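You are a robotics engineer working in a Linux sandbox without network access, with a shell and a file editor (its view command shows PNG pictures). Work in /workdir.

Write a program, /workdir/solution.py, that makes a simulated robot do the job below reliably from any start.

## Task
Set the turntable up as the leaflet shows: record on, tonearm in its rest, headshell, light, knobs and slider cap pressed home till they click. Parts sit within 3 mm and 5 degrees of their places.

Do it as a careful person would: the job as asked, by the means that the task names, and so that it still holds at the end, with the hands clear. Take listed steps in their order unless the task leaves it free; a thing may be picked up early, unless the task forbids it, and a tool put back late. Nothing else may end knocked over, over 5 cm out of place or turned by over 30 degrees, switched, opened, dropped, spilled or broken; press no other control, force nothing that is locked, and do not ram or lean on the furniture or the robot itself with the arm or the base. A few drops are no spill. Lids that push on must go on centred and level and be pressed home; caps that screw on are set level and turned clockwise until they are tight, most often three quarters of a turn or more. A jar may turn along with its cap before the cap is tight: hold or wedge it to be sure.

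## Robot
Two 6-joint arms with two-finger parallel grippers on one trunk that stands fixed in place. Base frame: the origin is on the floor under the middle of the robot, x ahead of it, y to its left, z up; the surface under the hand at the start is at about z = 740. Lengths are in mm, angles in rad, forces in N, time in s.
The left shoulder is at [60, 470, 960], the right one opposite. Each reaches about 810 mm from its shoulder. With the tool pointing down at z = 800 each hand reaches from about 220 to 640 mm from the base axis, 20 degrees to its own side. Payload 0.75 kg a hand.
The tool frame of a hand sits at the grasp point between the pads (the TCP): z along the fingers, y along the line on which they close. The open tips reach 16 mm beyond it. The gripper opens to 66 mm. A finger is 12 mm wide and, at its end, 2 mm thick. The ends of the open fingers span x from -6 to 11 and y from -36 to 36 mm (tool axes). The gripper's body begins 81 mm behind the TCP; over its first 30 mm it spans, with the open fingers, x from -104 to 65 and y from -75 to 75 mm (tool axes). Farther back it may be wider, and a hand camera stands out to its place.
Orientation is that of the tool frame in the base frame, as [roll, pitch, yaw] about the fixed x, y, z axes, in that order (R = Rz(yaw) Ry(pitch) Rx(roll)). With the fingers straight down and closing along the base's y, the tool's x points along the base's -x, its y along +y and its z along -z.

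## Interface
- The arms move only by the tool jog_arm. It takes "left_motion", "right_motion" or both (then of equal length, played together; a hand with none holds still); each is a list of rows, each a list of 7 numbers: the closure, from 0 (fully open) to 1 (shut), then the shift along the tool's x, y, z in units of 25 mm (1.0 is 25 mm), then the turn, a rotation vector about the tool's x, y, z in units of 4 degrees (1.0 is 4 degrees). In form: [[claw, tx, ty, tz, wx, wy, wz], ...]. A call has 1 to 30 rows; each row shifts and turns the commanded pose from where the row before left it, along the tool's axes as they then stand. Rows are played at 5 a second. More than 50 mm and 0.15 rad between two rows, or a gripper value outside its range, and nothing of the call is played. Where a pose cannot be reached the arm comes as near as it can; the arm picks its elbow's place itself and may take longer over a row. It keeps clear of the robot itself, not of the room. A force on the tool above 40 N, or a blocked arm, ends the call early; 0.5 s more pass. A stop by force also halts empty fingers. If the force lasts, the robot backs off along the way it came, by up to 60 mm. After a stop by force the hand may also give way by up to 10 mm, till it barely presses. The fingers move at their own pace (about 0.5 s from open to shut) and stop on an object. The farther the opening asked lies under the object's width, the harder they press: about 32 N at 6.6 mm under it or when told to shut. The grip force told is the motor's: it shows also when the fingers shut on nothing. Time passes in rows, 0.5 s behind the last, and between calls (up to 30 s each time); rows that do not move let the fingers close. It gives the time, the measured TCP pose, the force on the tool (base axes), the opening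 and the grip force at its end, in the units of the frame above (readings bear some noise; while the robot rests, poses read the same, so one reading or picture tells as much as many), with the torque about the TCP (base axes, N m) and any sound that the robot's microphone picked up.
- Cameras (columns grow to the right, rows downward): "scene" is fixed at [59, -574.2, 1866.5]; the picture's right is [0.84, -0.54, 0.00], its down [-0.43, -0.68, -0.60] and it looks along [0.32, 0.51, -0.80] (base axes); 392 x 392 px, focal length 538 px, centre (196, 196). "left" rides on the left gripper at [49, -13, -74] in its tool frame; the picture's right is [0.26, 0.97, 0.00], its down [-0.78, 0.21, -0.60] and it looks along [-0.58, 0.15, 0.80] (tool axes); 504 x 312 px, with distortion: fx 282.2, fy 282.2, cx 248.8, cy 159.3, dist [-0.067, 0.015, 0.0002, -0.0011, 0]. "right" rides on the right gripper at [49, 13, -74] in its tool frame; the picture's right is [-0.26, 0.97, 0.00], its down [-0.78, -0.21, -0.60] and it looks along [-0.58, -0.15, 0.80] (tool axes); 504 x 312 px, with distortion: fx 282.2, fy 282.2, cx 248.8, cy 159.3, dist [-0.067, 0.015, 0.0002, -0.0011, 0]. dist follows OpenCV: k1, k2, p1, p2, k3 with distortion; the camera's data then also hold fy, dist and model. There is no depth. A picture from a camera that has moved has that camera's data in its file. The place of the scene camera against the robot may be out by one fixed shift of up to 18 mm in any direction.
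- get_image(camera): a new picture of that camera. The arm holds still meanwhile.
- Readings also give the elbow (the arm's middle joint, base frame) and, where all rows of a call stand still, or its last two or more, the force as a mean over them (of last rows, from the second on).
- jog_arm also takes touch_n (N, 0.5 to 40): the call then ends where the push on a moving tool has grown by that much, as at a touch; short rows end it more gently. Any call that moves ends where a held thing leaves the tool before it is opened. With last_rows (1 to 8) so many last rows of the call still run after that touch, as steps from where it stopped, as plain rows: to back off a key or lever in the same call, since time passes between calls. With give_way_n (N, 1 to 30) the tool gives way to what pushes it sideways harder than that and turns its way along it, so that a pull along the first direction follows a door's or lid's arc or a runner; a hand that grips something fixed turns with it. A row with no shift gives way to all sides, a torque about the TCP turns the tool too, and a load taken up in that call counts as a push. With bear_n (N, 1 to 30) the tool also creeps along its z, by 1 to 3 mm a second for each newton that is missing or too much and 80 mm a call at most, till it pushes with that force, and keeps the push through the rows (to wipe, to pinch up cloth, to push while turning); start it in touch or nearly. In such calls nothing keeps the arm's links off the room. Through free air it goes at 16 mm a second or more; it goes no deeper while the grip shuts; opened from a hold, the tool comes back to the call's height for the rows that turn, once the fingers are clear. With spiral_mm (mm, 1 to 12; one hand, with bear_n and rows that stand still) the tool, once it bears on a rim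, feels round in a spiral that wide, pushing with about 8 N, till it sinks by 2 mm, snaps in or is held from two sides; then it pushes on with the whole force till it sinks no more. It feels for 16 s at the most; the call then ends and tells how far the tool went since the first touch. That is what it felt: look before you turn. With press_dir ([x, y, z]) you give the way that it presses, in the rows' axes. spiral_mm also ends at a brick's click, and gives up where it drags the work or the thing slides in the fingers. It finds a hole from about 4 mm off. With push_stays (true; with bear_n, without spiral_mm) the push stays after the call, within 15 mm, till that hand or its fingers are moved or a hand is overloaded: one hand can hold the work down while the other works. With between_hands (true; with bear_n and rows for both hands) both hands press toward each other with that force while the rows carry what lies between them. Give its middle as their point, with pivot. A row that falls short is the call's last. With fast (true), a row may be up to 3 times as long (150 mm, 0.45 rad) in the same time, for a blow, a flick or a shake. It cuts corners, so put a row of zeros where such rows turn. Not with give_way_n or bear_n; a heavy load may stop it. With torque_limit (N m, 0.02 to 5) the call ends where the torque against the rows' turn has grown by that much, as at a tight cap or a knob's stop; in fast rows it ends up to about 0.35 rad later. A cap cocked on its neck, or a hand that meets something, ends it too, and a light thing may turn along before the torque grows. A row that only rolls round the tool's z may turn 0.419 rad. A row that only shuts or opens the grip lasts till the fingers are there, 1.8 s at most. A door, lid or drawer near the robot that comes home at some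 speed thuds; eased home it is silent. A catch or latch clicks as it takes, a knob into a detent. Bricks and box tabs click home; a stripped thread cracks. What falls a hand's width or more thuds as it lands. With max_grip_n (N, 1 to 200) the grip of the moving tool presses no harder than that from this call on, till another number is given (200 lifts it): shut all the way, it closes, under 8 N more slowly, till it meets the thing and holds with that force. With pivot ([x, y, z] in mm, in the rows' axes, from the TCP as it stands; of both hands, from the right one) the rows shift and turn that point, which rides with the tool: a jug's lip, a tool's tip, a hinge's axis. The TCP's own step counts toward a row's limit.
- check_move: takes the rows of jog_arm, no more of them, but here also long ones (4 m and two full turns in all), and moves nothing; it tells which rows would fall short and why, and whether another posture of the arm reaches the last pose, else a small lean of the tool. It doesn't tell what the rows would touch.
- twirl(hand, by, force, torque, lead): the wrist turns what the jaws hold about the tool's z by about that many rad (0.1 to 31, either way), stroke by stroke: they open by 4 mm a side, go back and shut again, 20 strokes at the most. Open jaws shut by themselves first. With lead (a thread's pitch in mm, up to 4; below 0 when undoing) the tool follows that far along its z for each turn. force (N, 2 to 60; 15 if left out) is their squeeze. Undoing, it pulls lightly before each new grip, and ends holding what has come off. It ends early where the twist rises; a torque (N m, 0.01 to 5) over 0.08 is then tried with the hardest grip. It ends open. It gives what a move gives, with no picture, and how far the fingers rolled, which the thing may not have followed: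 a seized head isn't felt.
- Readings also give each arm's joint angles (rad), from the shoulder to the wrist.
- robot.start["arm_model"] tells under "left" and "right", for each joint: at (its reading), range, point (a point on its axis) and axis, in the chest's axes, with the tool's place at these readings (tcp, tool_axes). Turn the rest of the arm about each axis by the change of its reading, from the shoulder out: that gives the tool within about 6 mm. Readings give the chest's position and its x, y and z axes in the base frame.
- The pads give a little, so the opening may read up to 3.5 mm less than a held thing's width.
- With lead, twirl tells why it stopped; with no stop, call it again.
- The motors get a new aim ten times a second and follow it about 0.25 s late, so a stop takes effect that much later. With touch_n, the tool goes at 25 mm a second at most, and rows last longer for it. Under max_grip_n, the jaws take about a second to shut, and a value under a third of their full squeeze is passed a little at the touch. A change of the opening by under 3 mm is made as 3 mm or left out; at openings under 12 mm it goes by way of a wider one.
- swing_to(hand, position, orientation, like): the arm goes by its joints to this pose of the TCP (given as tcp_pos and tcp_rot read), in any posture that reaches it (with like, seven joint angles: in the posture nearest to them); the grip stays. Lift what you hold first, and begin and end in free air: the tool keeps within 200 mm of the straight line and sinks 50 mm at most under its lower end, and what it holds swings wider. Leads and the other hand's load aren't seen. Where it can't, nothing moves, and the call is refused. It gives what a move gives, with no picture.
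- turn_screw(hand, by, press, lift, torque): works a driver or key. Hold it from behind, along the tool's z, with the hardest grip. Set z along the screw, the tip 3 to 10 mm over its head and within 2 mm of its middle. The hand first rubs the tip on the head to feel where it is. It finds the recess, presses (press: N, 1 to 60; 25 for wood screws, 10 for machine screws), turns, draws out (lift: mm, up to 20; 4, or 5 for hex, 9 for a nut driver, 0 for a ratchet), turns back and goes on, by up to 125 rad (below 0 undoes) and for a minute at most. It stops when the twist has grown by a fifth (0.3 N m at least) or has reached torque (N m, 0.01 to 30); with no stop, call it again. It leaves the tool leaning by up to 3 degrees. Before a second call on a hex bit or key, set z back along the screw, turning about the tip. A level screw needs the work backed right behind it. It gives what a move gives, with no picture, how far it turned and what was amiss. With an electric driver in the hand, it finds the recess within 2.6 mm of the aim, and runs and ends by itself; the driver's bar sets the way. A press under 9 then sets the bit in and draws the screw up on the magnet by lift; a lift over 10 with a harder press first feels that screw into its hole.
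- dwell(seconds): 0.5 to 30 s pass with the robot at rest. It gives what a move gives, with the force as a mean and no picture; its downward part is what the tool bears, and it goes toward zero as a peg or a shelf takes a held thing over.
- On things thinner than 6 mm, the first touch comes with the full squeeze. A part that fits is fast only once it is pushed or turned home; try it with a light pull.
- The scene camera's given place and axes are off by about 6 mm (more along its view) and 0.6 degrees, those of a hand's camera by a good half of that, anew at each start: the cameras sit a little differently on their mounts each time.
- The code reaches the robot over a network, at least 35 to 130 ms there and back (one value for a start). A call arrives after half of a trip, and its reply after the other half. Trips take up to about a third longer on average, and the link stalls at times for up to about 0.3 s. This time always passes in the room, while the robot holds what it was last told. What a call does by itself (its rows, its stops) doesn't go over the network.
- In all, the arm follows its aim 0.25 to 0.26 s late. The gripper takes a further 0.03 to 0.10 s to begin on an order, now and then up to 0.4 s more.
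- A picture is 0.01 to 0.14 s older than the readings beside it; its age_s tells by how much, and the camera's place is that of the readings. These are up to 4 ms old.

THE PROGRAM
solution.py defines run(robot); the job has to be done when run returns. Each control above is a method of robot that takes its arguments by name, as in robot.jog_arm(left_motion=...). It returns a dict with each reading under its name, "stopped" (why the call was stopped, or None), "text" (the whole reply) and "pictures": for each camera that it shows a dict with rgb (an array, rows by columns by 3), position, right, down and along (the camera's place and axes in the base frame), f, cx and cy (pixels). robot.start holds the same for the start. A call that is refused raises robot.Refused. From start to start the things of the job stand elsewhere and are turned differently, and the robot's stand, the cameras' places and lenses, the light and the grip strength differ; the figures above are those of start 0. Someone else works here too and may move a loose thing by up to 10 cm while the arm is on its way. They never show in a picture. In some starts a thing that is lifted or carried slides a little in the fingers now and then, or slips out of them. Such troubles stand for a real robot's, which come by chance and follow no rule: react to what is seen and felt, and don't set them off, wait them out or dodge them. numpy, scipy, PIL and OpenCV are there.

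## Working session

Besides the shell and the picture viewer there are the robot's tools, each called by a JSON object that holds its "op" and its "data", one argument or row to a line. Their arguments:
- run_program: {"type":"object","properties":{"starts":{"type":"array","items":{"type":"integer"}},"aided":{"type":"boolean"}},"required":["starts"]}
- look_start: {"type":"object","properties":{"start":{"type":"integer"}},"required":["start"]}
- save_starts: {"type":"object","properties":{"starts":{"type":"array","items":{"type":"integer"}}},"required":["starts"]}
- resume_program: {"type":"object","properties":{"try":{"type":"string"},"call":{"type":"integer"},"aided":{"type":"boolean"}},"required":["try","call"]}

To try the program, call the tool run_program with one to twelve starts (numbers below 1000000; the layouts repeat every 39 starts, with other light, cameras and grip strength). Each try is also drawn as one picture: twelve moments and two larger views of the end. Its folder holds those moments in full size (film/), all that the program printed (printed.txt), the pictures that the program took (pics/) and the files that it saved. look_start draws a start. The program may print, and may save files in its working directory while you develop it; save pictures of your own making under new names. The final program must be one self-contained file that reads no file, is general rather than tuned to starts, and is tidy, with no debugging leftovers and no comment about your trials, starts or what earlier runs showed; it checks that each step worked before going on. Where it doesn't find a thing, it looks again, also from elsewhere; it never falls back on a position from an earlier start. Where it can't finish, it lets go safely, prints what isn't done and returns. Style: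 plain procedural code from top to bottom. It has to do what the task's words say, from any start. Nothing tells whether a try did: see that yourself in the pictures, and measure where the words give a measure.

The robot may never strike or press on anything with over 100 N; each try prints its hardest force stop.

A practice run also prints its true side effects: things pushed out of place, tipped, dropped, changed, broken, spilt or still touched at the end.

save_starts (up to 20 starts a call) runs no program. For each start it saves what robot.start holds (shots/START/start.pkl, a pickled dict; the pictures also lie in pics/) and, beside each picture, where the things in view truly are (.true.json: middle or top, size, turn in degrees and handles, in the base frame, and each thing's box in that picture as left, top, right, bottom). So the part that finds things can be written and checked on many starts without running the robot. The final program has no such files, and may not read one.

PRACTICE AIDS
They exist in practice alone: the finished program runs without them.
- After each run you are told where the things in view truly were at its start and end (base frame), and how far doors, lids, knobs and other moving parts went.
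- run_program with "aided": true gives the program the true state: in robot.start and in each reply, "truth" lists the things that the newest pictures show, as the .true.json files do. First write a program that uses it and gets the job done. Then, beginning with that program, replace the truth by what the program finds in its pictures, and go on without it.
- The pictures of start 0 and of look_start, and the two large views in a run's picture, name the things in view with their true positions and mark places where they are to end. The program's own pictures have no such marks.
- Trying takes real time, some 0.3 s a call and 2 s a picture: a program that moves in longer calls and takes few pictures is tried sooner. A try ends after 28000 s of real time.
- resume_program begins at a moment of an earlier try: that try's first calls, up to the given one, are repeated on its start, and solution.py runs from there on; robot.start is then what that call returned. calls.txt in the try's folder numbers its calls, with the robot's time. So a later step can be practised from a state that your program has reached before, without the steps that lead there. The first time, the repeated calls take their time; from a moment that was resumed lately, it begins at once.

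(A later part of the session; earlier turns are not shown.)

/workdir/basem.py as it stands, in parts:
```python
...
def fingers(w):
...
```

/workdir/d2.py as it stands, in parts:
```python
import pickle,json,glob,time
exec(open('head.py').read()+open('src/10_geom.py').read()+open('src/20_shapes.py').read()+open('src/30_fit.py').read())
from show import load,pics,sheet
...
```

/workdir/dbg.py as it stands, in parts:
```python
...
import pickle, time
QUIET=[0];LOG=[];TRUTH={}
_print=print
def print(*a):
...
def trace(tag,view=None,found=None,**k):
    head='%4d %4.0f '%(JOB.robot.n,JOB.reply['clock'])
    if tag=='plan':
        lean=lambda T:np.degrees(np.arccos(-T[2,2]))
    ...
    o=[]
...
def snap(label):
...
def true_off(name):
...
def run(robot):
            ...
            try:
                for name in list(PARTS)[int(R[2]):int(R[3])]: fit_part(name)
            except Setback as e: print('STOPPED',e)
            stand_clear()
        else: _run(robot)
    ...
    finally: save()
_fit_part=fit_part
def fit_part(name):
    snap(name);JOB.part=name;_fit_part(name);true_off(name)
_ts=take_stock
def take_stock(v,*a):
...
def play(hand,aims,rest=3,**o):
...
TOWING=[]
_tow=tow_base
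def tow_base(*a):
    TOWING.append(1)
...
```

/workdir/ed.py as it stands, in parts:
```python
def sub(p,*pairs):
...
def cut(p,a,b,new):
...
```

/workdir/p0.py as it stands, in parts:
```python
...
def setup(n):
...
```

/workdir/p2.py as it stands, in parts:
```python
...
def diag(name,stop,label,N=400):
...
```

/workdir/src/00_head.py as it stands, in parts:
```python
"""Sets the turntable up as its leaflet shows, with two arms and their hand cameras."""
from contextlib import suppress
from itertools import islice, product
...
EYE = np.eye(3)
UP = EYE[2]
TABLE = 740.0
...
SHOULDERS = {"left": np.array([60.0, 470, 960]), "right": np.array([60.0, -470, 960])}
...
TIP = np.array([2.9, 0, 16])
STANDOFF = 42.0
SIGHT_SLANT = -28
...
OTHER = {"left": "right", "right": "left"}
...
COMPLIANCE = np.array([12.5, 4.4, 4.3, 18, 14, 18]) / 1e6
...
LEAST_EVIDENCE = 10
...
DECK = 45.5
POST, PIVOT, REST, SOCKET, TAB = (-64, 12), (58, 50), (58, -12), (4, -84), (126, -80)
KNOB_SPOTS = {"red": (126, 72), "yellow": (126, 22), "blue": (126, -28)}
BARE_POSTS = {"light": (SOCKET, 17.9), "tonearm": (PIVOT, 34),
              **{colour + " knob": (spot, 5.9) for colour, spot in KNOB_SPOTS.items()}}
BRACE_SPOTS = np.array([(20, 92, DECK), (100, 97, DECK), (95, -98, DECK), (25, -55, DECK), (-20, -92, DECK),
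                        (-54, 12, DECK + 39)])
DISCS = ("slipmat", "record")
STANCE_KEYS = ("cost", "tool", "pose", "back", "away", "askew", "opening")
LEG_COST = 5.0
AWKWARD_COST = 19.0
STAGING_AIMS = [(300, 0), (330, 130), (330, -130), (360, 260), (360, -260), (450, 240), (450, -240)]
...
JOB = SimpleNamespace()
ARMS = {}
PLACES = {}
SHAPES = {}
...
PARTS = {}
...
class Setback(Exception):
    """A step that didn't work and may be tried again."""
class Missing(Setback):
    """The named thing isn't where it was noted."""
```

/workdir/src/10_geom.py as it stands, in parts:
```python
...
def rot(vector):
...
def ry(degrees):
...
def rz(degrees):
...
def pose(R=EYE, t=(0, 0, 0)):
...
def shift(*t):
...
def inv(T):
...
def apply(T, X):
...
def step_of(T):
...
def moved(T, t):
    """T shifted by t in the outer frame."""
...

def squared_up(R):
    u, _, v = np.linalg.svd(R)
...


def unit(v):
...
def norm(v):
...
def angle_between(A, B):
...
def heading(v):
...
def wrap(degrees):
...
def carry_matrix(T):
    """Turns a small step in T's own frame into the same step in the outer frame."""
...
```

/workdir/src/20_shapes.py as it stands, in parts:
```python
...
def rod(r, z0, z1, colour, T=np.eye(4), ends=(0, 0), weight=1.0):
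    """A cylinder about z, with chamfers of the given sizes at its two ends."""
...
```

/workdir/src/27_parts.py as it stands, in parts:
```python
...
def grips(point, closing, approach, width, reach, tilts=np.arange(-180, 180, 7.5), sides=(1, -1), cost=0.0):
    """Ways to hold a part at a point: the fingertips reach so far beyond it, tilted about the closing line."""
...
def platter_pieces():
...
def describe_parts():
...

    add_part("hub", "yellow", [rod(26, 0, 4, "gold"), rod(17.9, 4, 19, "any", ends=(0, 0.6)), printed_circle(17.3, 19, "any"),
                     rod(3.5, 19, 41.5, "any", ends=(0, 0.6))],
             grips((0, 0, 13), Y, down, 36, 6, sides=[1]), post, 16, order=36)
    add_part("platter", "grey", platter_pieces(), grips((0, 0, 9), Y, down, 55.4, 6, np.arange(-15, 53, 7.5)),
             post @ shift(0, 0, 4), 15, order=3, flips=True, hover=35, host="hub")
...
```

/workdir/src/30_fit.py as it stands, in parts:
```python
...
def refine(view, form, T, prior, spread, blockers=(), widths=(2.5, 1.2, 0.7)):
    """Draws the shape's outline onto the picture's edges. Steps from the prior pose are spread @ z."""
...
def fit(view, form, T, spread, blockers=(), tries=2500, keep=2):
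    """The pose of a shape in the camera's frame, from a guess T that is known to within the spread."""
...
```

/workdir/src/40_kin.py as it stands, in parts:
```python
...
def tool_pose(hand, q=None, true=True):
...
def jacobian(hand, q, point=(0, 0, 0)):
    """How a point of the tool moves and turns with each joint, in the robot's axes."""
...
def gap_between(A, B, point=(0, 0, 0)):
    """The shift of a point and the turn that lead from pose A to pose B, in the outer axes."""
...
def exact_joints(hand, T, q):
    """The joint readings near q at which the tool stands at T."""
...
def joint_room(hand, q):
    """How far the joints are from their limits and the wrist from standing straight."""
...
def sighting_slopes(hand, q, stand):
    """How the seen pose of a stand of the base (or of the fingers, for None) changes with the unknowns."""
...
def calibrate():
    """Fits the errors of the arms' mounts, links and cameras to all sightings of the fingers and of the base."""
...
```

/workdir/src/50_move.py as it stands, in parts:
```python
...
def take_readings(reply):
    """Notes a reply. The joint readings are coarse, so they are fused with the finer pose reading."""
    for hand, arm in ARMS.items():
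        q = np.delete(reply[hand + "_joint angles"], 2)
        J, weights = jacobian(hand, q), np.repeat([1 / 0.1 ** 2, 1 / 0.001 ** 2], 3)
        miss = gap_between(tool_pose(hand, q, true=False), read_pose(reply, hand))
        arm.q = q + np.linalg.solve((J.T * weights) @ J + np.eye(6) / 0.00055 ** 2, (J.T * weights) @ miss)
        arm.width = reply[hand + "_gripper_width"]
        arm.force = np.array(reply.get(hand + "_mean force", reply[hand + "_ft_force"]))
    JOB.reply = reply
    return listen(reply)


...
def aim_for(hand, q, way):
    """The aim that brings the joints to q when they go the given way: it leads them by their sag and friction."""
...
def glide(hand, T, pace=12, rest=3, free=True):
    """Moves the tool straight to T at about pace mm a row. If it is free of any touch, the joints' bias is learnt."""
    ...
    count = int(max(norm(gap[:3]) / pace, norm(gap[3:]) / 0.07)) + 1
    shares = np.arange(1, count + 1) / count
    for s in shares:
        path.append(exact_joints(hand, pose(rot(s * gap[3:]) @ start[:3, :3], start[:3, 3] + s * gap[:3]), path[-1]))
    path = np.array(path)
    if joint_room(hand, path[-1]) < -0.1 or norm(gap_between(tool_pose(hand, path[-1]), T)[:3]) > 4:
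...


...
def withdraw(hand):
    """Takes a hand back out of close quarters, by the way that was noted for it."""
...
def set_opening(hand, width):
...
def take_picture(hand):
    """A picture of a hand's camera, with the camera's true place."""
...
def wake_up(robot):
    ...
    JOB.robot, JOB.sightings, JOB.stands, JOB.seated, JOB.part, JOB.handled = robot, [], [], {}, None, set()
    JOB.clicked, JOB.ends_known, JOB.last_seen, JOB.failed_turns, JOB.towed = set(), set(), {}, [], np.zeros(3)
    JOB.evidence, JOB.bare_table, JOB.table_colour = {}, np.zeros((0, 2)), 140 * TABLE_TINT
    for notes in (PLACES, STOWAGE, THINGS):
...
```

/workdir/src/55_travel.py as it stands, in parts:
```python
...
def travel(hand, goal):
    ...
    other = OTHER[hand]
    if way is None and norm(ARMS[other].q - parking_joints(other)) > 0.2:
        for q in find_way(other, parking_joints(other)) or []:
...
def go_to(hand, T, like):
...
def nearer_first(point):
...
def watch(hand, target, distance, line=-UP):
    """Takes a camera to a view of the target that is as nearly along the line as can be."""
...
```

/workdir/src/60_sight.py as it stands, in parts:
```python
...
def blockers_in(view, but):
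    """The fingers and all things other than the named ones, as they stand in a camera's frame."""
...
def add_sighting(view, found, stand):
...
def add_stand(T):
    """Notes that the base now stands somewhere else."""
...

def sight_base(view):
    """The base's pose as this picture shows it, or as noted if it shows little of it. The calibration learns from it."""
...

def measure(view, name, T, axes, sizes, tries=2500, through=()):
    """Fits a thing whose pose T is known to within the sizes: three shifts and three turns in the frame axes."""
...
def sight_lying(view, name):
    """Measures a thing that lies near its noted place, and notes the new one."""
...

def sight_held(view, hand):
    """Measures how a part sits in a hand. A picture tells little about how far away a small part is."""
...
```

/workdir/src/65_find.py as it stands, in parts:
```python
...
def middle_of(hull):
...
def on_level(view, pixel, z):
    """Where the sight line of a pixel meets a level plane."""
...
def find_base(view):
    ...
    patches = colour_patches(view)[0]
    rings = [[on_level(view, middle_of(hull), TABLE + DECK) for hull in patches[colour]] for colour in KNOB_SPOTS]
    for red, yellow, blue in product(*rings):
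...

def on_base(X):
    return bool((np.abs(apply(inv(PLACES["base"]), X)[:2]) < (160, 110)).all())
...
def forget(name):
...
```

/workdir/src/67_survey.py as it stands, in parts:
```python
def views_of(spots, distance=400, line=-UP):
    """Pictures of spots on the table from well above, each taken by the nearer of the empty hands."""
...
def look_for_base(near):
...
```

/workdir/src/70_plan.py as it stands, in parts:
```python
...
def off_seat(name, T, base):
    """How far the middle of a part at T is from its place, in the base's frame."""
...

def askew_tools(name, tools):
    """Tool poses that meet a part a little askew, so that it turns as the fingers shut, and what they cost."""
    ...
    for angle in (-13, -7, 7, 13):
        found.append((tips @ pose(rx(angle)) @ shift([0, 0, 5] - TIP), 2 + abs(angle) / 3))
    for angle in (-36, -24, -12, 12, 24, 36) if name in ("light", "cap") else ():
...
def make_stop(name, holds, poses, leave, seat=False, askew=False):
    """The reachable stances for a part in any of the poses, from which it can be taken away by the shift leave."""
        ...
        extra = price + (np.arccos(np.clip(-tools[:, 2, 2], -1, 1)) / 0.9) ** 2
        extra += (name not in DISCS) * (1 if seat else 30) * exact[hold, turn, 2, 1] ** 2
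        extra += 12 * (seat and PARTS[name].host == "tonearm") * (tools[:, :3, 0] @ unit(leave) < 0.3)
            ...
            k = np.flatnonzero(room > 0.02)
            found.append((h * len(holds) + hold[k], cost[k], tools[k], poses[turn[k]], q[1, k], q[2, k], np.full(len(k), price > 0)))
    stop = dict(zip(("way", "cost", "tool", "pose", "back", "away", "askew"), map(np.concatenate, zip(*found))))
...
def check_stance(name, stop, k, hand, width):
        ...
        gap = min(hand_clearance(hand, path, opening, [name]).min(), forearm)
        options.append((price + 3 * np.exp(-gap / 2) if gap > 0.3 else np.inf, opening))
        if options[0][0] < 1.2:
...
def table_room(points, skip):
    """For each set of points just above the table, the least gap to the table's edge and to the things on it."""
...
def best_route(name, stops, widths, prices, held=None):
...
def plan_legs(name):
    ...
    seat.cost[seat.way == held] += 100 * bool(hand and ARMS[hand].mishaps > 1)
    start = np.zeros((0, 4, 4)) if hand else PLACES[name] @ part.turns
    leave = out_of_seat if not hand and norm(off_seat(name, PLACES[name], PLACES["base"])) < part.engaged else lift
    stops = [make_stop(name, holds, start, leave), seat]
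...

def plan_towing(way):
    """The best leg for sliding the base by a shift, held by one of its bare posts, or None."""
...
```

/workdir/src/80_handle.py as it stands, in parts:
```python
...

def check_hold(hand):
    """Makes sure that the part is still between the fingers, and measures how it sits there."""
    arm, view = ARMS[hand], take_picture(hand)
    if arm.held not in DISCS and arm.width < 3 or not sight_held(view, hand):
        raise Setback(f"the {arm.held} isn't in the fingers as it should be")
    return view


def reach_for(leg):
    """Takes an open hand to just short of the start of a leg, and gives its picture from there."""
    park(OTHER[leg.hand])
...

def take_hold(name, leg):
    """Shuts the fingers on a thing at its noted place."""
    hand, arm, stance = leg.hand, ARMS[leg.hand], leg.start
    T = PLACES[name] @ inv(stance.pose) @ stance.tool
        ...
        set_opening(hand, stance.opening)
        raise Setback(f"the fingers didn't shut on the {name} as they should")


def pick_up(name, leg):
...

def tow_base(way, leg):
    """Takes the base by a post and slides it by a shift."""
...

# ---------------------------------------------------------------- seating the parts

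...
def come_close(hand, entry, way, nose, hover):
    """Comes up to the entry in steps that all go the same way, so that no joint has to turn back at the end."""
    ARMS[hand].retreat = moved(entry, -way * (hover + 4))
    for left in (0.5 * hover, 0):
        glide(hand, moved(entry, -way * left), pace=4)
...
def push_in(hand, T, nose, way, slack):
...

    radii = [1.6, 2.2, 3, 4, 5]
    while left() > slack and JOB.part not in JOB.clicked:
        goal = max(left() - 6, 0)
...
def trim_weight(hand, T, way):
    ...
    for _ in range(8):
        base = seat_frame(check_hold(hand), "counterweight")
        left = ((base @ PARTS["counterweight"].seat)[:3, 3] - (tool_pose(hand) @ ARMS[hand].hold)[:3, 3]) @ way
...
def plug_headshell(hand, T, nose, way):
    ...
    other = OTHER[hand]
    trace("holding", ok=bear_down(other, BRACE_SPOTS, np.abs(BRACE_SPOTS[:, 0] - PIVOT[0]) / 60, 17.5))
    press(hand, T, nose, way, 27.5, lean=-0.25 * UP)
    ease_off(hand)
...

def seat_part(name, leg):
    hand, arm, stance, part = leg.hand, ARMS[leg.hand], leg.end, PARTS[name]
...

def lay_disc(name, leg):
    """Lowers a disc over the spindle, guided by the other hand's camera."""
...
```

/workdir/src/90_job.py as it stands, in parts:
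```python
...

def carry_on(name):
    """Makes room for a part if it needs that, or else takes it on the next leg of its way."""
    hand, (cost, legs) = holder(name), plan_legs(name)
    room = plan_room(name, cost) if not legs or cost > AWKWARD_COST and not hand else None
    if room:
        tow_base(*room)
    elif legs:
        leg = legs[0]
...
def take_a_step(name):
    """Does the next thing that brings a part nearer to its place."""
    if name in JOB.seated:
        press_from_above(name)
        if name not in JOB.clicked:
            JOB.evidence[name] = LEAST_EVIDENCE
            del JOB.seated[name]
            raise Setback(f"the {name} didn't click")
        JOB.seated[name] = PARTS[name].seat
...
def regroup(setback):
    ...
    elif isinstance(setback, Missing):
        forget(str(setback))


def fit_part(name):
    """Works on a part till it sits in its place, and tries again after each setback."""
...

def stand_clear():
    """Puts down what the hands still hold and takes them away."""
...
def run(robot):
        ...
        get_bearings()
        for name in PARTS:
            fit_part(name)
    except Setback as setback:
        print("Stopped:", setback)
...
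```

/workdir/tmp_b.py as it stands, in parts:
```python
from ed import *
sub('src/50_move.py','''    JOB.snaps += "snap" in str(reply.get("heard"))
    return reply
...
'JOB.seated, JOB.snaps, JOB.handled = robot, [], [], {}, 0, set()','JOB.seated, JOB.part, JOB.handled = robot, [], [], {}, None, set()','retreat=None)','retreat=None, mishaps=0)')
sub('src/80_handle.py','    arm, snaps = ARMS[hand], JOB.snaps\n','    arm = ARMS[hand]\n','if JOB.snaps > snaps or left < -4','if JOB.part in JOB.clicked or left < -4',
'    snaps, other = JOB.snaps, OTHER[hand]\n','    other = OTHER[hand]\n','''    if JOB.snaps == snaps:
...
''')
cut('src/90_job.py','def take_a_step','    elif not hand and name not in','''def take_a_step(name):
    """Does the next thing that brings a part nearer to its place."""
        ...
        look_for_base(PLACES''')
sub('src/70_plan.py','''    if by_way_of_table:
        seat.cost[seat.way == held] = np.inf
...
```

View /workdir/v/a.png

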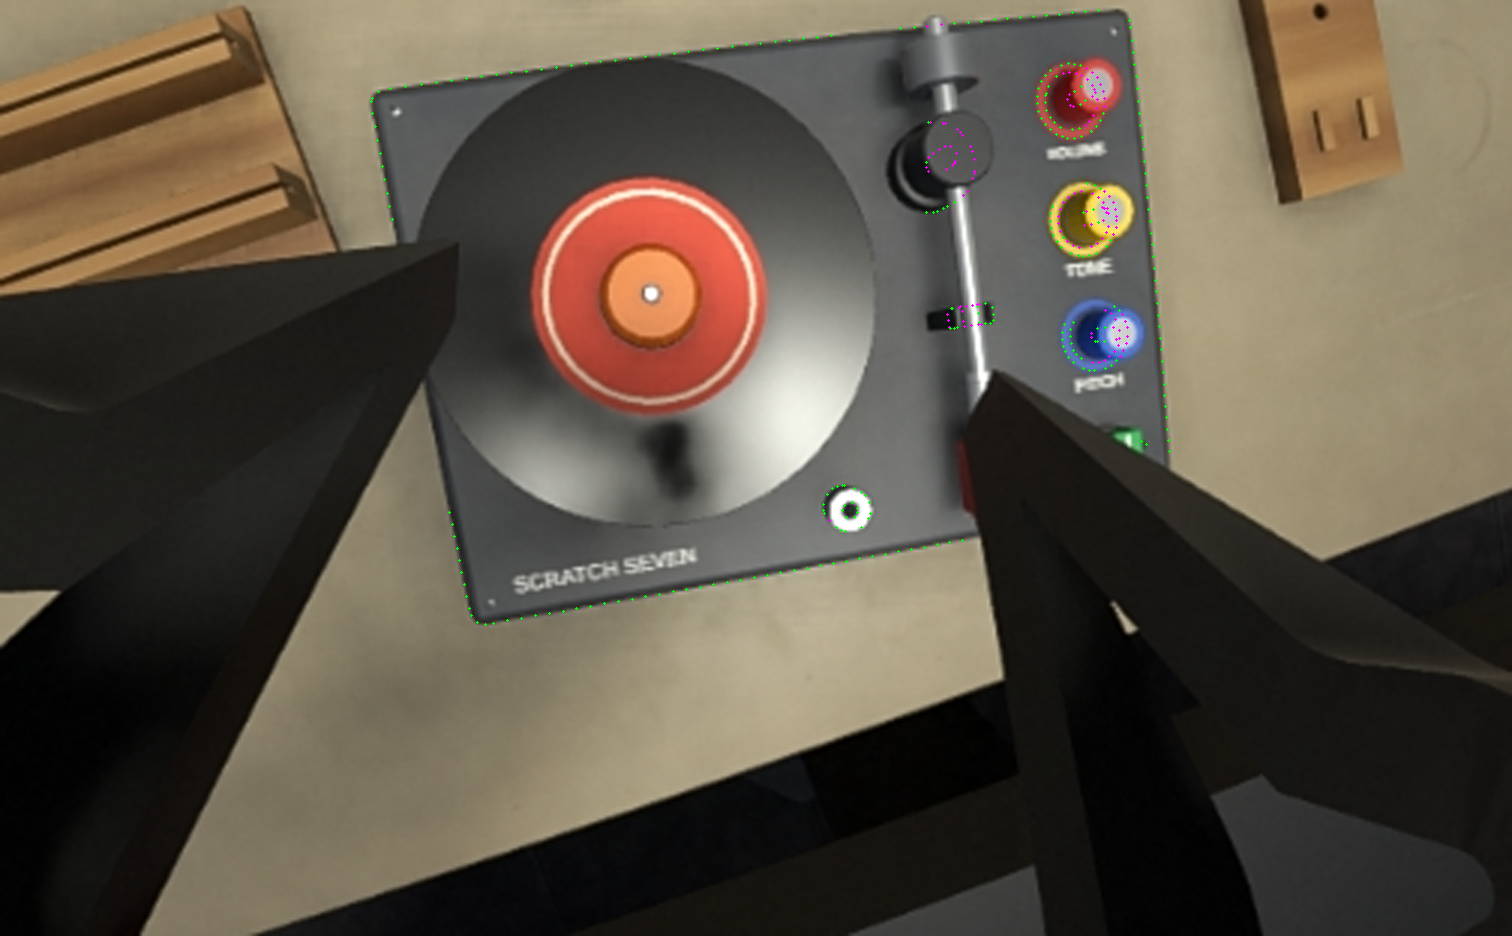

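```bash
cd /workdir && cp -r src src_bak39 && cat > e1.py <<'E'
from ed import *
sub('src/00_head.py','from contextlib import suppress','from collections import Counter\nfrom contextlib import suppress',
'"pose", "back"','"pose", "hold", "back"','AWKWARD_COST = 19.0','AWKWARD_COST = 30.0')
sub('src/10_geom.py','def squared_up(R):','''def between(A, B, share):
    """The pose that lies a share of the way from A to B."""
    return pose(rot(share * step_of(B @ inv(A))[3:]) @ A[:3, :3], A[:3, 3] + share * (B - A)[:3, 3])


def squared_up(R):''')
sub('src/27_parts.py','grips((0, 0, 13), Y, down, 36, 6, sides=[1])','grips((0, 0, 15.5), Y, down, 36, 5, sides=[1])',
'rod(26, 0, 4, "gold"), rod(17.9, 4, 19,','rod(26, 0, 4.4, "gold"), rod(17.9, 4.4, 19,',
'platter_pieces(), grips((0, 0, 9), Y, down, 55.4, 6, np.arange(-15, 53, 7.5)),','''platter_pieces(), grips((0, 0, 9), Y, down, 55.4, 6, np.arange(-15, 53, 7.5)) +
             grips((0, 0, 11), Y, down, 55.4, 5, np.arange(30, 53, 7.5), cost=1.5),''')
sub('src/50_move.py','''    shares = np.arange(1, count + 1) / count
    for s in shares:
        path.append(exact_joints(hand, pose(rot(s * gap[3:]) @ start[:3, :3], start[:3, 3] + s * gap[:3]), path[-1]))
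''','''    for share in np.arange(1, count + 1) / count:
        path.append(exact_joints(hand, between(start, T, share), path[-1]))
''','JOB.towed = set(), set(), {}, [], np.zeros(3)','JOB.towed = set(), set(), {}, [], {}')
sub('src/55_travel.py','if way is None and norm(ARMS[other].q','if way is None and ARMS[other].retreat is None and norm(ARMS[other].q')
cut('src/60_sight.py','def sight_base(view):','def measure(view','''def fit_base(view, T, spread):
    """Fits the base, with the parts on it hiding what is behind them. A good fit is then freed of the guess's pull."""
    covers = [dict(s, middle=apply(seat, s["middle"]), planes=s["planes"] @ inv(seat))
              for name, seat in JOB.seated.items() for s in SHAPES[name]["solids"]]
    form = dict(SHAPES["base"], solids=SHAPES["base"]["solids"] + covers)
    blockers = blockers_in(view, ["base", *JOB.seated])
    found = fit(view, form, T, spread, blockers, tries=6000, keep=3)
    trace("base", view, found)
    if found["support"] > 0.7 and found["count"] > 100:
        freed = refine(view, form, found["T"], found["T"], 3 * spread, blockers, (1, 0.7))
        found.update(T=freed["T"], information=freed["information"])
    return found


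def sight_base(view):
    """The base's pose as this picture shows it, or as noted if it shows little of it. The calibration learns from it."""
    expected, A, noise = sighting_slopes(view["hand"], view["q"], len(JOB.stands) - 1)
    for slide in (0, 7):
        doubt = 2 * A @ JOB.doubt @ A.T + 16 * noise + slide ** 2 * np.diag([1, 1, 0, 0, 0, 3e-5])
        found = fit_base(view, expected, np.linalg.cholesky(doubt))
        if found["count"] < 60:
            break
        if found["support"] > 0.7 and (slide or found["surprise"] < 4):
            if slide:
                add_stand(view["T"] @ found["T"])
            if slide or found["count"] > 100:
                add_sighting(view, found, len(JOB.stands) - 1)
            return view["T"] @ found["T"]
    if found["count"] > 90 and found["support"] < 0.5:
        raise Missing("base")
    return PLACES["base"]


''')
sub('src/60_sight.py','''def sight_held(view, hand):''','''def sight_from_aside(view, hand, tool):
    """Measures along the sight line of a hand's own camera, with the other hand's picture, how a part sits in it."""
    arm = ARMS[hand]
    at, own_line = apply(tool, TIP - [0, 0, 5]), tool[:3, :3] @ ry(SIGHT_SLANT)[:, 2]
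    across = unit(np.cross(at - view["T"][:3, 3], own_line))
    axes = pose(np.c_[across, np.cross(own_line, across), own_line], at)
    found = measure(view, arm.held, tool @ arm.hold, axes, [0.8, 0.3, 3, 0.012, 0.05, 0.01])
    if found.good:
        trace("aside", change=step_of(inv(axes) @ found.T @ inv(tool @ arm.hold) @ axes))
        arm.hold = inv(tool) @ found.T
    return found.good


def sight_held(view, hand):''')
cut('src/65_find.py','    rings = [[on_level','def on_base(X)','''    rings = [[on_level(view, middle_of(hull), TABLE + DECK + 6 * (colour + " knob" in JOB.seated))
              for hull in patches[colour]] for colour in KNOB_SPOTS]
    yellow_spot = shift(*KNOB_SPOTS["yellow"], DECK)
    for red, yellow, blue in product(*rings):
        if abs(norm(red - blue) - 100) < 18 and norm(red + blue - 2 * yellow) < 22:
            row = pose(rz(heading(red - blue) - 90), [*(red + yellow + blue)[:2] / 3, TABLE + DECK])
            spread = carry_matrix(yellow_spot) * [3, 3, 3, 0.03, 0.03, 0.04]
            found = fit_base(view, inv(view["T"]) @ row @ inv(yellow_spot), spread)
            if found["support"] > 0.7 and found["count"] > 100:
                add_stand(view["T"] @ found["T"])
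                add_sighting(view, found, len(JOB.stands) - 1)
                return True
    return False


''')
P='src/70_plan.py'
sub(P,'''def askew_tools(name, tools):''','''def lying_poses(name):
    """The like poses of a loose part, with its foot on the table if it is about there."""
    height = apply(PLACES[name], SHAPES[name]["points"])[:, 2].min() - TABLE
    return moved(PLACES[name], -height * UP * (abs(height) < 4)) @ PARTS[name].turns


def askew_tools(name, tools):''',
'2 + abs(angle) / 3))','2 + abs(angle) / 3 + 20 * (name in DISCS)))',
'''        extra += (name not in DISCS)''','''        extra += 100 * (name == "light" and price > 0) * (np.abs(holds[hold, 2, 1]) > 0.9)
        extra += (name not in DISCS)''',
'poses[turn[k]], q[1, k]','poses[turn[k]], np.linalg.inv(holds)[hold[k]], q[1, k]',
'"tool", "pose", "back"','"tool", "pose", "hold", "back"',
'price + 3 * np.exp(-gap / 2) if gap > 0.3 else np.inf','price + 3 * np.exp(-gap / 2) + 8 * max(0.3 - gap, 0) if gap > -1.2 else np.inf',
'else PLACES[name] @ part.turns\n','else lying_poses(name)\n')
cut(P,'def plan_towing(way):',None,'''def riders(thing):
    """The parts that go along when the base or the rack is slid."""
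    return list(JOB.seated) if thing == "base" else [name for name in DISCS if name in PLACES.keys() - JOB.seated]


def note_slid(thing, T):
    step = T @ inv(PLACES[thing])
    for name in [thing, *riders(thing)]:
        PLACES[name] = step @ PLACES[name]


def plan_towing(thing, goal):
    """The best leg for sliding the base, held by a bare post, or the rack, held by a pair of rails. May be None."""
    now, holds = PLACES[thing], []
    way = (goal - now)[:3, 3]
    along = unit(way) @ now[:3, :3]
    for x, y in product((-60, 60), (-29, 29)) if thing == "rack" else ():
        holds += grips((x, y, 33), EYE[1], -UP, 18, 6, np.arange(-75, 76, 7.5))
    for name, (spot, width) in BARE_POSTS.items() if thing == "base" else ():
        for turn in range(0, 360, 15) if name not in JOB.seated else ():
            price = norm(np.cross((*spot, 0), along)) / 20 + 2 - 2 * abs(rz(turn)[0] @ along)
            holds += grips((*spot, DECK + 8), rz(turn)[0], -UP, width, 4, np.arange(-60, 61, 10), [1], price)
    tools, widths, prices = map(np.array, zip(*holds))
    stop = make_stop(thing, tools, now[None], way)
    stop.leave = np.zeros(3)
    for k, hand in enumerate(ARMS):
        lever = np.cross(stop.tool[:, :3, 3] - SHOULDERS[hand], unit(way))[:, 2] * (thing == "base")
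        stop.cost += np.where(stop.way // len(tools) == k, np.inf if ARMS[hand].held else (lever / 250) ** 4, 0)
    return next(iter(best_route(None, [stop, stop], widths, prices)[1]), None)


def towing_goals(name):
    """Groups of places, the best first, to which the rack or the base may be slid and still be about where it was."""
    if name in riders("rack") and "rack" in PLACES and "rack" not in JOB.towed:
        rack = PLACES["rack"]
        toward = unit((SHOULDERS[nearer_first(rack[:3, 3])[0]] - rack[:3, 3]) * [1, 1, 0])
        for turn, size in product((20, -20, 10, -10), (28, 14)):
            yield "rack", [moved(rack @ pose(rz(turn)), toward * size)]
    for turn in range(0, 360, 45):
        ways = [rz(turn) @ (size, 0, 0) - JOB.towed.get("base", 0) for size in (40, 28)]
        yield "base", [moved(PLACES["base"], way) for way in ways if 15 < norm(way) < 65]


def plan_room(name, cost):
    """A small move of the rack or the base that makes a part much easier to fit: thing, goal and leg, or None."""
    best, least = None, cost - 6
    for thing, goals in towing_goals(name):
        now, (x, y, _) = PLACES[thing], SHAPES[thing]["points"].max(0)
        footprint = list(product(np.linspace(-x, x, 25), np.linspace(-y, y, 19), [12]))
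        goal = next((T for T in goals if table_room(apply(T, footprint)[None], [thing, *riders(thing)])[0] > 0), None)
        if goal is not None and (not best or best[0] == thing):
            note_slid(thing, goal)
            cost = plan_legs(name)[0]
            note_slid(thing, now)
            leg = plan_towing(thing, goal) if cost < least else None
            if leg and cost + leg.start.cost / 2 < least:
                best, least = (thing, goal, leg), cost + leg.start.cost / 2
    return best


''')
H='src/80_handle.py'
cut(H,'def check_hold(hand):','def reach_for','''def check_hold(hand):
    """Makes sure that the part is still between the fingers. Gives a picture, and whether it shows how the part sits."""
    arm, view = ARMS[hand], take_picture(hand)
    seen = sight_held(view, hand)
    if not (seen if arm.held in DISCS else arm.width > 3):
        raise Setback(f"the {arm.held} isn't in the fingers")
    return view, seen


''')
sub(H,'"""Shuts the fingers on a thing at its noted place."""','"""Shuts the fingers on a thing at its noted place. Gives how it then sits in the hand."""',
'''on the {name} as they should")
''','''on the {name} as they should")
    return inv(tool_pose(hand)) @ T @ stance.hold
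''','''    take_hold(name, leg)
    arm.held, arm.hold, arm.retreat = name, inv(tool_pose(hand)) @ PLACES[name], moved(tool_pose(hand), leg.start.leave)
''','''    arm.hold = take_hold(name, leg)
    arm.held, arm.retreat = name, moved(tool_pose(hand), leg.start.leave)
''','''    ARMS[hand].retreat = moved(entry, -way * (hover + 4))
''','''    ARMS[hand].retreat = moved(entry, -way * max(hover + 4, (entry - tool_pose(hand))[:3, 3] @ way))
''','base = seat_frame(check_hold(hand), "counterweight")','base = seat_frame(check_hold(hand)[0], "counterweight")',
'''    check_hold(hand)
    if not watch(watcher''','''    check_hold(hand)
    arm.retreat = tool_pose(hand)
    if not watch(watcher''',
'''    trace("holding", ok=bear_down(other, BRACE_SPOTS, np.abs(BRACE_SPOTS[:, 0] - PIVOT[0]) / 60, 17.5))
''','''    bear_down(other, BRACE_SPOTS, np.abs(BRACE_SPOTS[:, 0] - PIVOT[0]) / 60, 17.5)
''')
cut(H,'def tow_base(way, leg):','# ---------------------------------------------------------------- seating','''def drag(hand, end):
    """Takes the tool and the thing that it has hold of to the end pose, pulling harder for as long as it lags."""
    arm, start, scale = ARMS[hand], tool_pose(hand), np.repeat([1, 80], 3)
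    whole, force, done = gap_between(start, end) * scale, 0, 0
    step = 6 / norm(whole)
    for _ in range(30):
        q = exact_joints(hand, between(start, end, min(done + step, 1)), arm.q)
        pull = force * (unit(whole[:3]) + 0.3 * UP) @ jacobian(hand, q, TIP)[:3]
        aim = aim_for(hand, q, np.tanh((q - arm.q) / 0.002)) + COMPLIANCE * pull
        if joint_room(hand, q) < 0 or play(hand, np.linspace(arm.aim, aim, 3)[1:], rest=2):
            break
        before, done = done, gap_between(start, tool_pose(hand)) * scale @ whole / (whole @ whole)
        force += 2.5 * (done - before < step / 3)
        trace("tow", done=100 * done, n=force, miss=gap_between(tool_pose(hand), between(start, end, done)), force=arm.force)
        if done > 1 - step / 2 or force > 30:
            break


def tow(thing, goal, leg):
    """Takes hold of the base or the rack and slides it to the goal."""
    hand, arm, view = leg.hand, ARMS[leg.hand], reach_for(leg)
    if thing == "base":
        sight_base(view)
    else:
        with suppress(Missing):
            sight_lying(view, thing)
    before, hold = PLACES[thing], take_hold(thing, leg)
    drag(hand, goal @ inv(leg.start.pose) @ tool_pose(hand))
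    ease_off(hand)
    T = tool_pose(hand) @ hold
    note_slid(thing, pose(rz(heading(T[:3, 0])), [*T[:2, 3], TABLE]))
    set_opening(hand, leg.start.opening)
    arm.retreat = tool_pose(hand) @ shift(0, 0, -STANDOFF)
    withdraw(hand)
    if thing == "base":
        add_stand(PLACES["base"])
        calibrate()
        look_for_base(PLACES["base"][:3, 3])
    way = (PLACES[thing] - before)[:3, 3]
    trace("towed", thing=thing, wanted=(goal - before)[:3, 3], way=way, turn=wrap(heading(PLACES[thing][:3, 0]) - heading(before[:3, 0])))
    if norm(way) < 5 and angle_between(PLACES[thing], before) < 5:
        raise Setback(f"the {thing} didn't slide")
    JOB.towed[thing] = JOB.towed.get(thing, 0) + way


''')
cut(H,'def seat_part(name, leg):','def lay_disc','''def watch_from_aside(hand, name):
    """Brings the other camera up to look across a hand's sight line, if that is needed. Tells whether it is there."""
    arm, tool = ARMS[hand], tool_pose(hand)
    target, across = apply(tool @ arm.hold, PARTS[name].nose), tool[:3, 1]
    squint = tool[:3, :3] @ ry(SIGHT_SLANT)[:, 2] @ PLACES["base"][:3, :3] @ PARTS[name].way
    across = across * np.sign(across @ (target - SHOULDERS[OTHER[hand]]))
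    arm.retreat = tool
    return (abs(squint) < 0.55 or arm.mishaps > 0) and watch(OTHER[hand], target, 230, across - UP)


def sight_at_seat(hand, name, aside):
    """Measures how a part sits in the hand, and gives the frame of its seat."""
    side_view = take_picture(OTHER[hand]) if aside else None
    side_base = seat_frame(side_view, name) if aside else None
    view, seen = check_hold(hand)
    base = seat_frame(view, name)
    if not (aside and sight_from_aside(side_view, hand, side_base @ inv(base) @ tool_pose(hand)) or seen):
        raise Setback(f"the {name} isn't in the fingers as it should be")
    return base


def seat_part(name, leg):
    hand, arm, stance, part = leg.hand, ARMS[leg.hand], leg.end, PARTS[name]
    seat, hover = inv(PLACES["base"]) @ stance.pose, inv(PLACES["base"]) @ moved(stance.tool, stance.leave)
    go_to(hand, PLACES["base"] @ hover @ shift(0, 0, -25), stance.away)
    glide(hand, sight_base(take_picture(hand)) @ hover, pace=8)
    aside = watch_from_aside(hand, name)
    base = sight_at_seat(hand, name, aside)
    T, way, nose = base @ seat @ inv(arm.hold), base[:3, :3] @ part.way, apply(arm.hold, part.nose)
    come_close(hand, moved(T, -way * (part.engaged + 1.5)), way, nose, min(part.hover, 12) - 1.5)
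    push_in(hand, T, nose, way, min(part.engaged - 3.5, 7.5) if part.clicks else 2.5)
    if name == "counterweight":
        trim_weight(hand, T, way)
    elif name == "headshell" and name not in JOB.clicked:
        plug_headshell(hand, T, nose, way)
    else:
        press(hand, T, nose, way, 27.5 if part.clicks else 5)
    if part.clicks and name not in JOB.clicked:
        base = sight_at_seat(hand, name, aside)
        if norm(np.cross(gap_between(tool_pose(hand) @ arm.hold, base @ seat, part.nose)[:3], way)) > 3:
            raise Setback(f"the {name} went in beside its place")
    let_go(hand, stance.opening)
    sight_seated(take_picture(hand), name)


''')
sub(H,'''    radii = [1.6, 2.2, 3, 4, 5]
''','''    radii = [1.6, 2.2, 3, 4, 5][:5 if ARMS[hand].mishaps else 2 if JOB.part == "light" else 3]
''')
J='src/90_job.py'
sub(J,'''    room = plan_room(name, cost) if not legs or cost > AWKWARD_COST and not hand else None
    if room:
        tow_base(*room)
''','''    room = plan_room(name, cost) if not legs or cost > AWKWARD_COST - 2 * JOB.setbacks[name] and not hand else None
    if room:
        tow(*room)
''','''    if name in JOB.seated:
        press_from_above(name)
        if name not in JOB.clicked:
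            JOB.evidence[name] = LEAST_EVIDENCE
            del JOB.seated[name]
''','''    for hand, arm in ARMS.items():
        if arm.held not in (None, name):
            put_aside(hand)
    if name in JOB.seated:
        press_from_above(name)
        if name not in JOB.clicked:
            note_loose(name, PLACES[name])
''','''def carry_on(name):''','''def note_loose(name, T):
    PLACES[name], JOB.evidence[name] = T, LEAST_EVIDENCE
    del JOB.seated[name]


def look_over():
    """Measures the parts that a brush may shift, and notes the first that has left its place as loose."""
    for view in views_of([apply(PLACES["base"], (*PIVOT, 0))[:2]], 300):
        base = sight_base(view)
        for name, sizes in (("tonearm", [0.5, 0.5, 2, 0.02, 0.02, 0.15]), ("counterweight", [0.5, 0.5, 4, 0.02, 0.02, 0.02])):
            T = base @ PARTS[name].seat
            found = measure(view, name, T, T, sizes) if name in JOB.seated else None
            trace("over", name=name, off=found and off_seat(name, found.T, base), turn=found and angle_between(T, found.T))
            if found and found.good and (norm(off_seat(name, found.T, base)) > 2.6 or angle_between(T, found.T) > 4.5):
                note_loose(name, found.T)
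                return


def carry_on(name):''','''        forget(str(setback))
''','''        forget(str(setback))
    elif JOB.part and PARTS[JOB.part].host == "tonearm" and JOB.setbacks[JOB.part] % 3 == 2:
        look_over()
''')
cut(J,'def fit_part(name):','def stand_clear','''def next_part():
    return next((name for name in PARTS if not is_done(name)), None)


def assemble():
    """Works on the first part that isn't done, tries again after each setback, and looks the whole over at the end."""
    steps, setback = Counter(), None
    while steps[JOB.part] < 40 and JOB.setbacks[JOB.part] < 9:
        steps[JOB.part] += 1
        try:
            if setback:
                pending, setback = setback, None
                regroup(pending)
            if JOB.part != next_part():
                JOB.part, JOB.failed_turns = next_part(), []
                trace("part")
            if JOB.part:
                take_a_step(JOB.part)
            else:
                look_over()
                if not next_part() or steps[None] > 3:
                    return
        except Setback as trouble:
            trace("SETBACK", why=repr(trouble))
            setback = trouble
            JOB.setbacks[JOB.part] += 1
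    raise Setback(f"no headway with the {JOB.part or 'last check'} ({setback})")


''')
sub(J,'''        for name in PARTS:
            fit_part(name)
''','''        assemble()
''')
sub('src/50_move.py','''    JOB.evidence, JOB.bare_table''','''    JOB.setbacks = Counter()
    JOB.evidence, JOB.bare_table''')
D='dbg.py'
sub(D,'''    if tag=='plan':''','''    if tag=='part':
        if LAST: true_off(LAST[-1])
        if JOB.part: LAST.append(JOB.part);snap(JOB.part)
        if STOP and JOB.part==STOP[0]: raise SystemExit
        return
    if tag=='plan':''','QUIET=[0];','QUIET=[0];LAST=[];STOP=[];',
'''                for name in list(PARTS)[int(R[2]):int(R[3])]: fit_part(name)
            except Setback as e: print('STOPPED',e)
''','''                STOP.extend(list(PARTS)[int(R[2]):][:1]);JOB.part=None;JOB.setbacks=Counter()
                if not isinstance(JOB.towed,dict): JOB.towed={}
                assemble()
            except (Setback,SystemExit) as e: print('STOPPED',e)
''','''_fit_part=fit_part
def fit_part(name):
    snap(name);JOB.part=name;_fit_part(name);true_off(name)
''','','_tow=tow_base\ndef tow_base(*a):','_tow=tow\ndef tow(*a):')
E
python e1.py && ./mk.sh && cat > p3.py <<'E'
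from p2 import *
ALL=['hub','platter','slipmat','adapter','record','tonearm','counterweight','headshell','red knob','yellow knob','blue knob','cap','light']
lean=lambda T:np.degrees(np.arccos(-T[2,2]))
def show(c,legs): return '%.0f %s'%(c,'+'.join('%s%s%.0f/%.0f'%(l.hand[0].upper(),'*'*int(l.start.askew),lean(l.start.tool),lean(l.end.tool)) for l in legs))
for n in map(int,sys.argv[1:]):
    setup(n);o='%d:'%n;t0=time.time()
    if 'rack' not in PLACES and 'record' in PLACES:
        T=PLACES['record'];y=heading(T[:3,2]*np.sign(T[0,2]))-90;PLACES['rack']=pose(rz(y),[*T[:2,3],TABLE])@shift(0,-30,0)
    for k in ALL:
        if k in PLACES:
            c,legs=plan_legs(k)
            if c>17: o+=' %s %s'%(k,show(c,legs))
            if c>AWKWARD_COST:
                r=plan_room(k,c)
                if r:
                    thing,goal,l=r;d=inv(PLACES[thing])@goal;w=(goal-PLACES[thing])[:3,3];note_slid(thing,goal);JOB.towed[thing]=JOB.towed.get(thing,0)+w
                    o+=' [%s %s %.0f° %s%.0f c%.0f -> %s]'%(thing,w[:2].round(),heading(d[:3,0]),l.hand[0],lean(l.start.tool),l.start.cost,show(*plan_legs(k)))
                else: o+=' [NO ROOM]'
        PLACES[k]=PLACES['base']@PARTS[k].seat;JOB.seated[k]=PARTS[k].seat
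    print(o,'%.0fs'%(time.time()-t0),flush=True)
E
(OMP_NUM_THREADS=1 timeout 560 python p3.py 24 26 30 5 7 14 0 1 2 3 4 6 8 9 10 11 12 13 15 > v/p3a.txt 2>&1 & OMP_NUM_THREADS=1 timeout 560 python p3.py 35 36 33 21 38 16 25 17 18 19 20 22 23 27 28 29 31 32 34 37 > v/p3b.txt 2>&1; wait); cat v/p3a.txt v/p3b.txt
```

```text
24: record 38 L*51/84 [rack [-26.  10.] 20° l30 c2 -> 9 L40/84] cap inf  [base [-28.  28.] 0° l20 c2 -> 16 R*53/37] 33s
26: record 36 L*32/84 [rack [-27.   7.] 20° l30 c1 -> 9 L30/84] counterweight inf  [base [-28. -28.] -0° r20 c2 -> 9 R37/47] 19s
30: record 37 L*42/84 [rack [-27.   9.] 20° l30 c2 -> 9 L30/84] counterweight inf  [base [-28. -28.] -0° r20 c2 -> 9 R37/42] 9s
5: headshell 27 R0/0+L45/45 15s
7: 7s
14: headshell 22 R45/45 10s
0: light inf  [base [-28.  28.] -0° l0 c1 -> 16 L*38/53] 45s
1: 7s
2: 4s
3: 6s
4: 4s
6: 5s
8: 5s
9: 27s
10: counterweight 41 R67/23+L45/52 [base [-28. -28.] -0° r30 c2 -> 9 R37/47] 26s
11: counterweight 20 R60/30+L53/42 10s
12: 16s
13: 25s
15: 7s
35: record 37 L*24/84 [rack [-28.   5.] -20° l30 c3 -> 9 L30/84] counterweight inf  [base [  0. -40.] 0° l20 c9 -> 11 R30/48] cap inf  [base [40. 40.] 0° r50 c4 -> 21 R45/45+R30/60] 26s
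36: record 36 L*32/84 [rack [-26.  10.] 20° l30 c1 -> 9 L30/84] light 28 R*52/52+R23/67 15s
33: record 36 L*32/84 [rack [-26.   9.] 20° l30 c1 -> 9 L30/84] 8s
21: record 34 L*21/84 [rack [-27.   8.] -20° l30 c2 -> 9 L20/84] 10s
38: record 34 L*7/84 [rack [-28.   3.] 20° l30 c1 -> 9 L20/84] counterweight 20 R67/23+L53/42 14s
16: 9s
25: slipmat inf  [base [40.  0.] 0° l0 c2 -> 8 L0/84] 36s
17: 6s
18: 7s
19: light 18 R25/67 15s
20: 7s
22: 10s
23: 14s
27: light 27 R18/15+R30/60 21s
28: 6s
29: 7s
31: 4s
32: 6s
34: 8s
37: 5s
```

{"op": "run_program", "data": {
  "starts": [143,136],
  "aided": true
}}

```text
start 143: the program ran to its end; ended at 2026 s after 1379 calls; force stops 0; side effects: none; picture: runs/040_start143/film.png
truly, at the start (base frame, mm): turntable base middle [583.0, 12.0, 780.0], turned -87.0 degrees; spindle hub middle [370.0, -203.0, 761.0], turned 130.0 degrees; platter middle [437.0, 410.0, 747.0], turned -157.0 degrees; slipmat middle [608.0, 324.0, 832.0], turned -94.0 degrees; single adapter middle [360.0, -23.0, 748.0], turned -63.0 degrees; vinyl record middle [666.0, 320.0, 835.0], turned -94.0 degrees; tonearm middle [597.0, -190.0, 753.0], turned -85.0 degrees; counterweight middle [629.0, -267.0, 770.0], turned -99.0 degrees; headshell middle [408.0, -93.0, 749.0], turned -108.0 degrees; target light middle [442.0, -211.0, 747.0], turned 112.0 degrees; red knob middle [507.0, -335.0, 749.0], turned -111.0 degrees; yellow knob middle [413.0, -49.0, 749.0], turned 92.0 degrees; blue knob middle [442.0, -332.0, 749.0], turned 28.0 degrees; slider cap middle [595.0, -355.0, 747.0], turned -92.0 degrees; parts block middle [654.0, -270.0, 750.0], turned -99.0 degrees; record rack middle [637.0, 322.0, 760.0], turned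 -94.0 degrees
truly, at the end (base frame, mm): turntable base middle [582.0, 12.0, 780.0], turned -87.0 degrees; platter middle [591.0, 77.0, 799.0], turned -130.0 degrees; slipmat middle [591.0, 77.0, 808.0], turned -114.0 degrees; single adapter middle [591.0, 77.0, 817.0], turned -10.0 degrees; vinyl record middle [543.0, 280.0, 766.0], turned -64.0 degrees; tonearm middle [597.0, -190.0, 753.0], turned -85.0 degrees; counterweight middle [629.0, -267.0, 770.0], turned -99.0 degrees; headshell middle [408.0, -93.0, 749.0], turned -108.0 degrees; target light middle [442.0, -211.0, 747.0], turned 112.0 degrees; red knob middle [507.0, -335.0, 749.0], turned -111.0 degrees; yellow knob middle [413.0, -49.0, 749.0], turned 92.0 degrees; blue knob middle [442.0, -332.0, 749.0], turned 28.0 degrees; slider cap middle [595.0, -355.0, 747.0], turned -92.0 degrees

start 136: the program ran to its end; ended at 1129 s after 693 calls; force stops 0; side effects: none; picture: runs/040_start136/film.png
truly, at the start (base frame, mm): turntable base middle [415.0, -16.0, 780.0], turned -91.0 degrees; spindle hub middle [240.0, 180.0, 761.0], turned -3.0 degrees; platter middle [272.0, 332.0, 747.0], turned 172.0 degrees; slipmat middle [451.0, 254.0, 832.0], turned -78.0 degrees; single adapter middle [251.0, -73.0, 748.0], turned 142.0 degrees; vinyl record middle [508.0, 266.0, 835.0], turned -78.0 degrees; tonearm middle [476.0, -231.0, 753.0], turned -96.0 degrees; counterweight middle [469.0, -317.0, 770.0], turned -115.0 degrees; headshell middle [249.0, -129.0, 749.0], turned -83.0 degrees; target light middle [574.0, -64.0, 747.0], turned -118.0 degrees; red knob middle [324.0, -318.0, 749.0], turned -87.0 degrees; yellow knob middle [213.0, 68.0, 749.0],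 turned -92.0 degrees; blue knob middle [267.0, 81.0, 749.0], turned -35.0 degrees; slider cap middle [285.0, -263.0, 747.0], turned 26.0 degrees; record rack middle [480.0, 260.0, 760.0], turned -78.0 degrees; leaflet middle [690.0, -8.0, 873.0], turned -84.0 degrees
truly, at the end (base frame, mm): turntable base middle [391.0, -36.0, 780.0], turned -82.0 degrees; vinyl record middle [395.0, 30.0, 810.0], turned 46.0 degrees; tonearm middle [423.0, -90.0, 810.0], turned -83.0 degrees; counterweight middle [477.0, -83.0, 816.0], turned -83.0 degrees; headshell middle [331.0, -101.0, 812.0], turned -83.0 degrees; blue knob middle [380.0, -164.0, 797.0], turned -47.0 degrees
```

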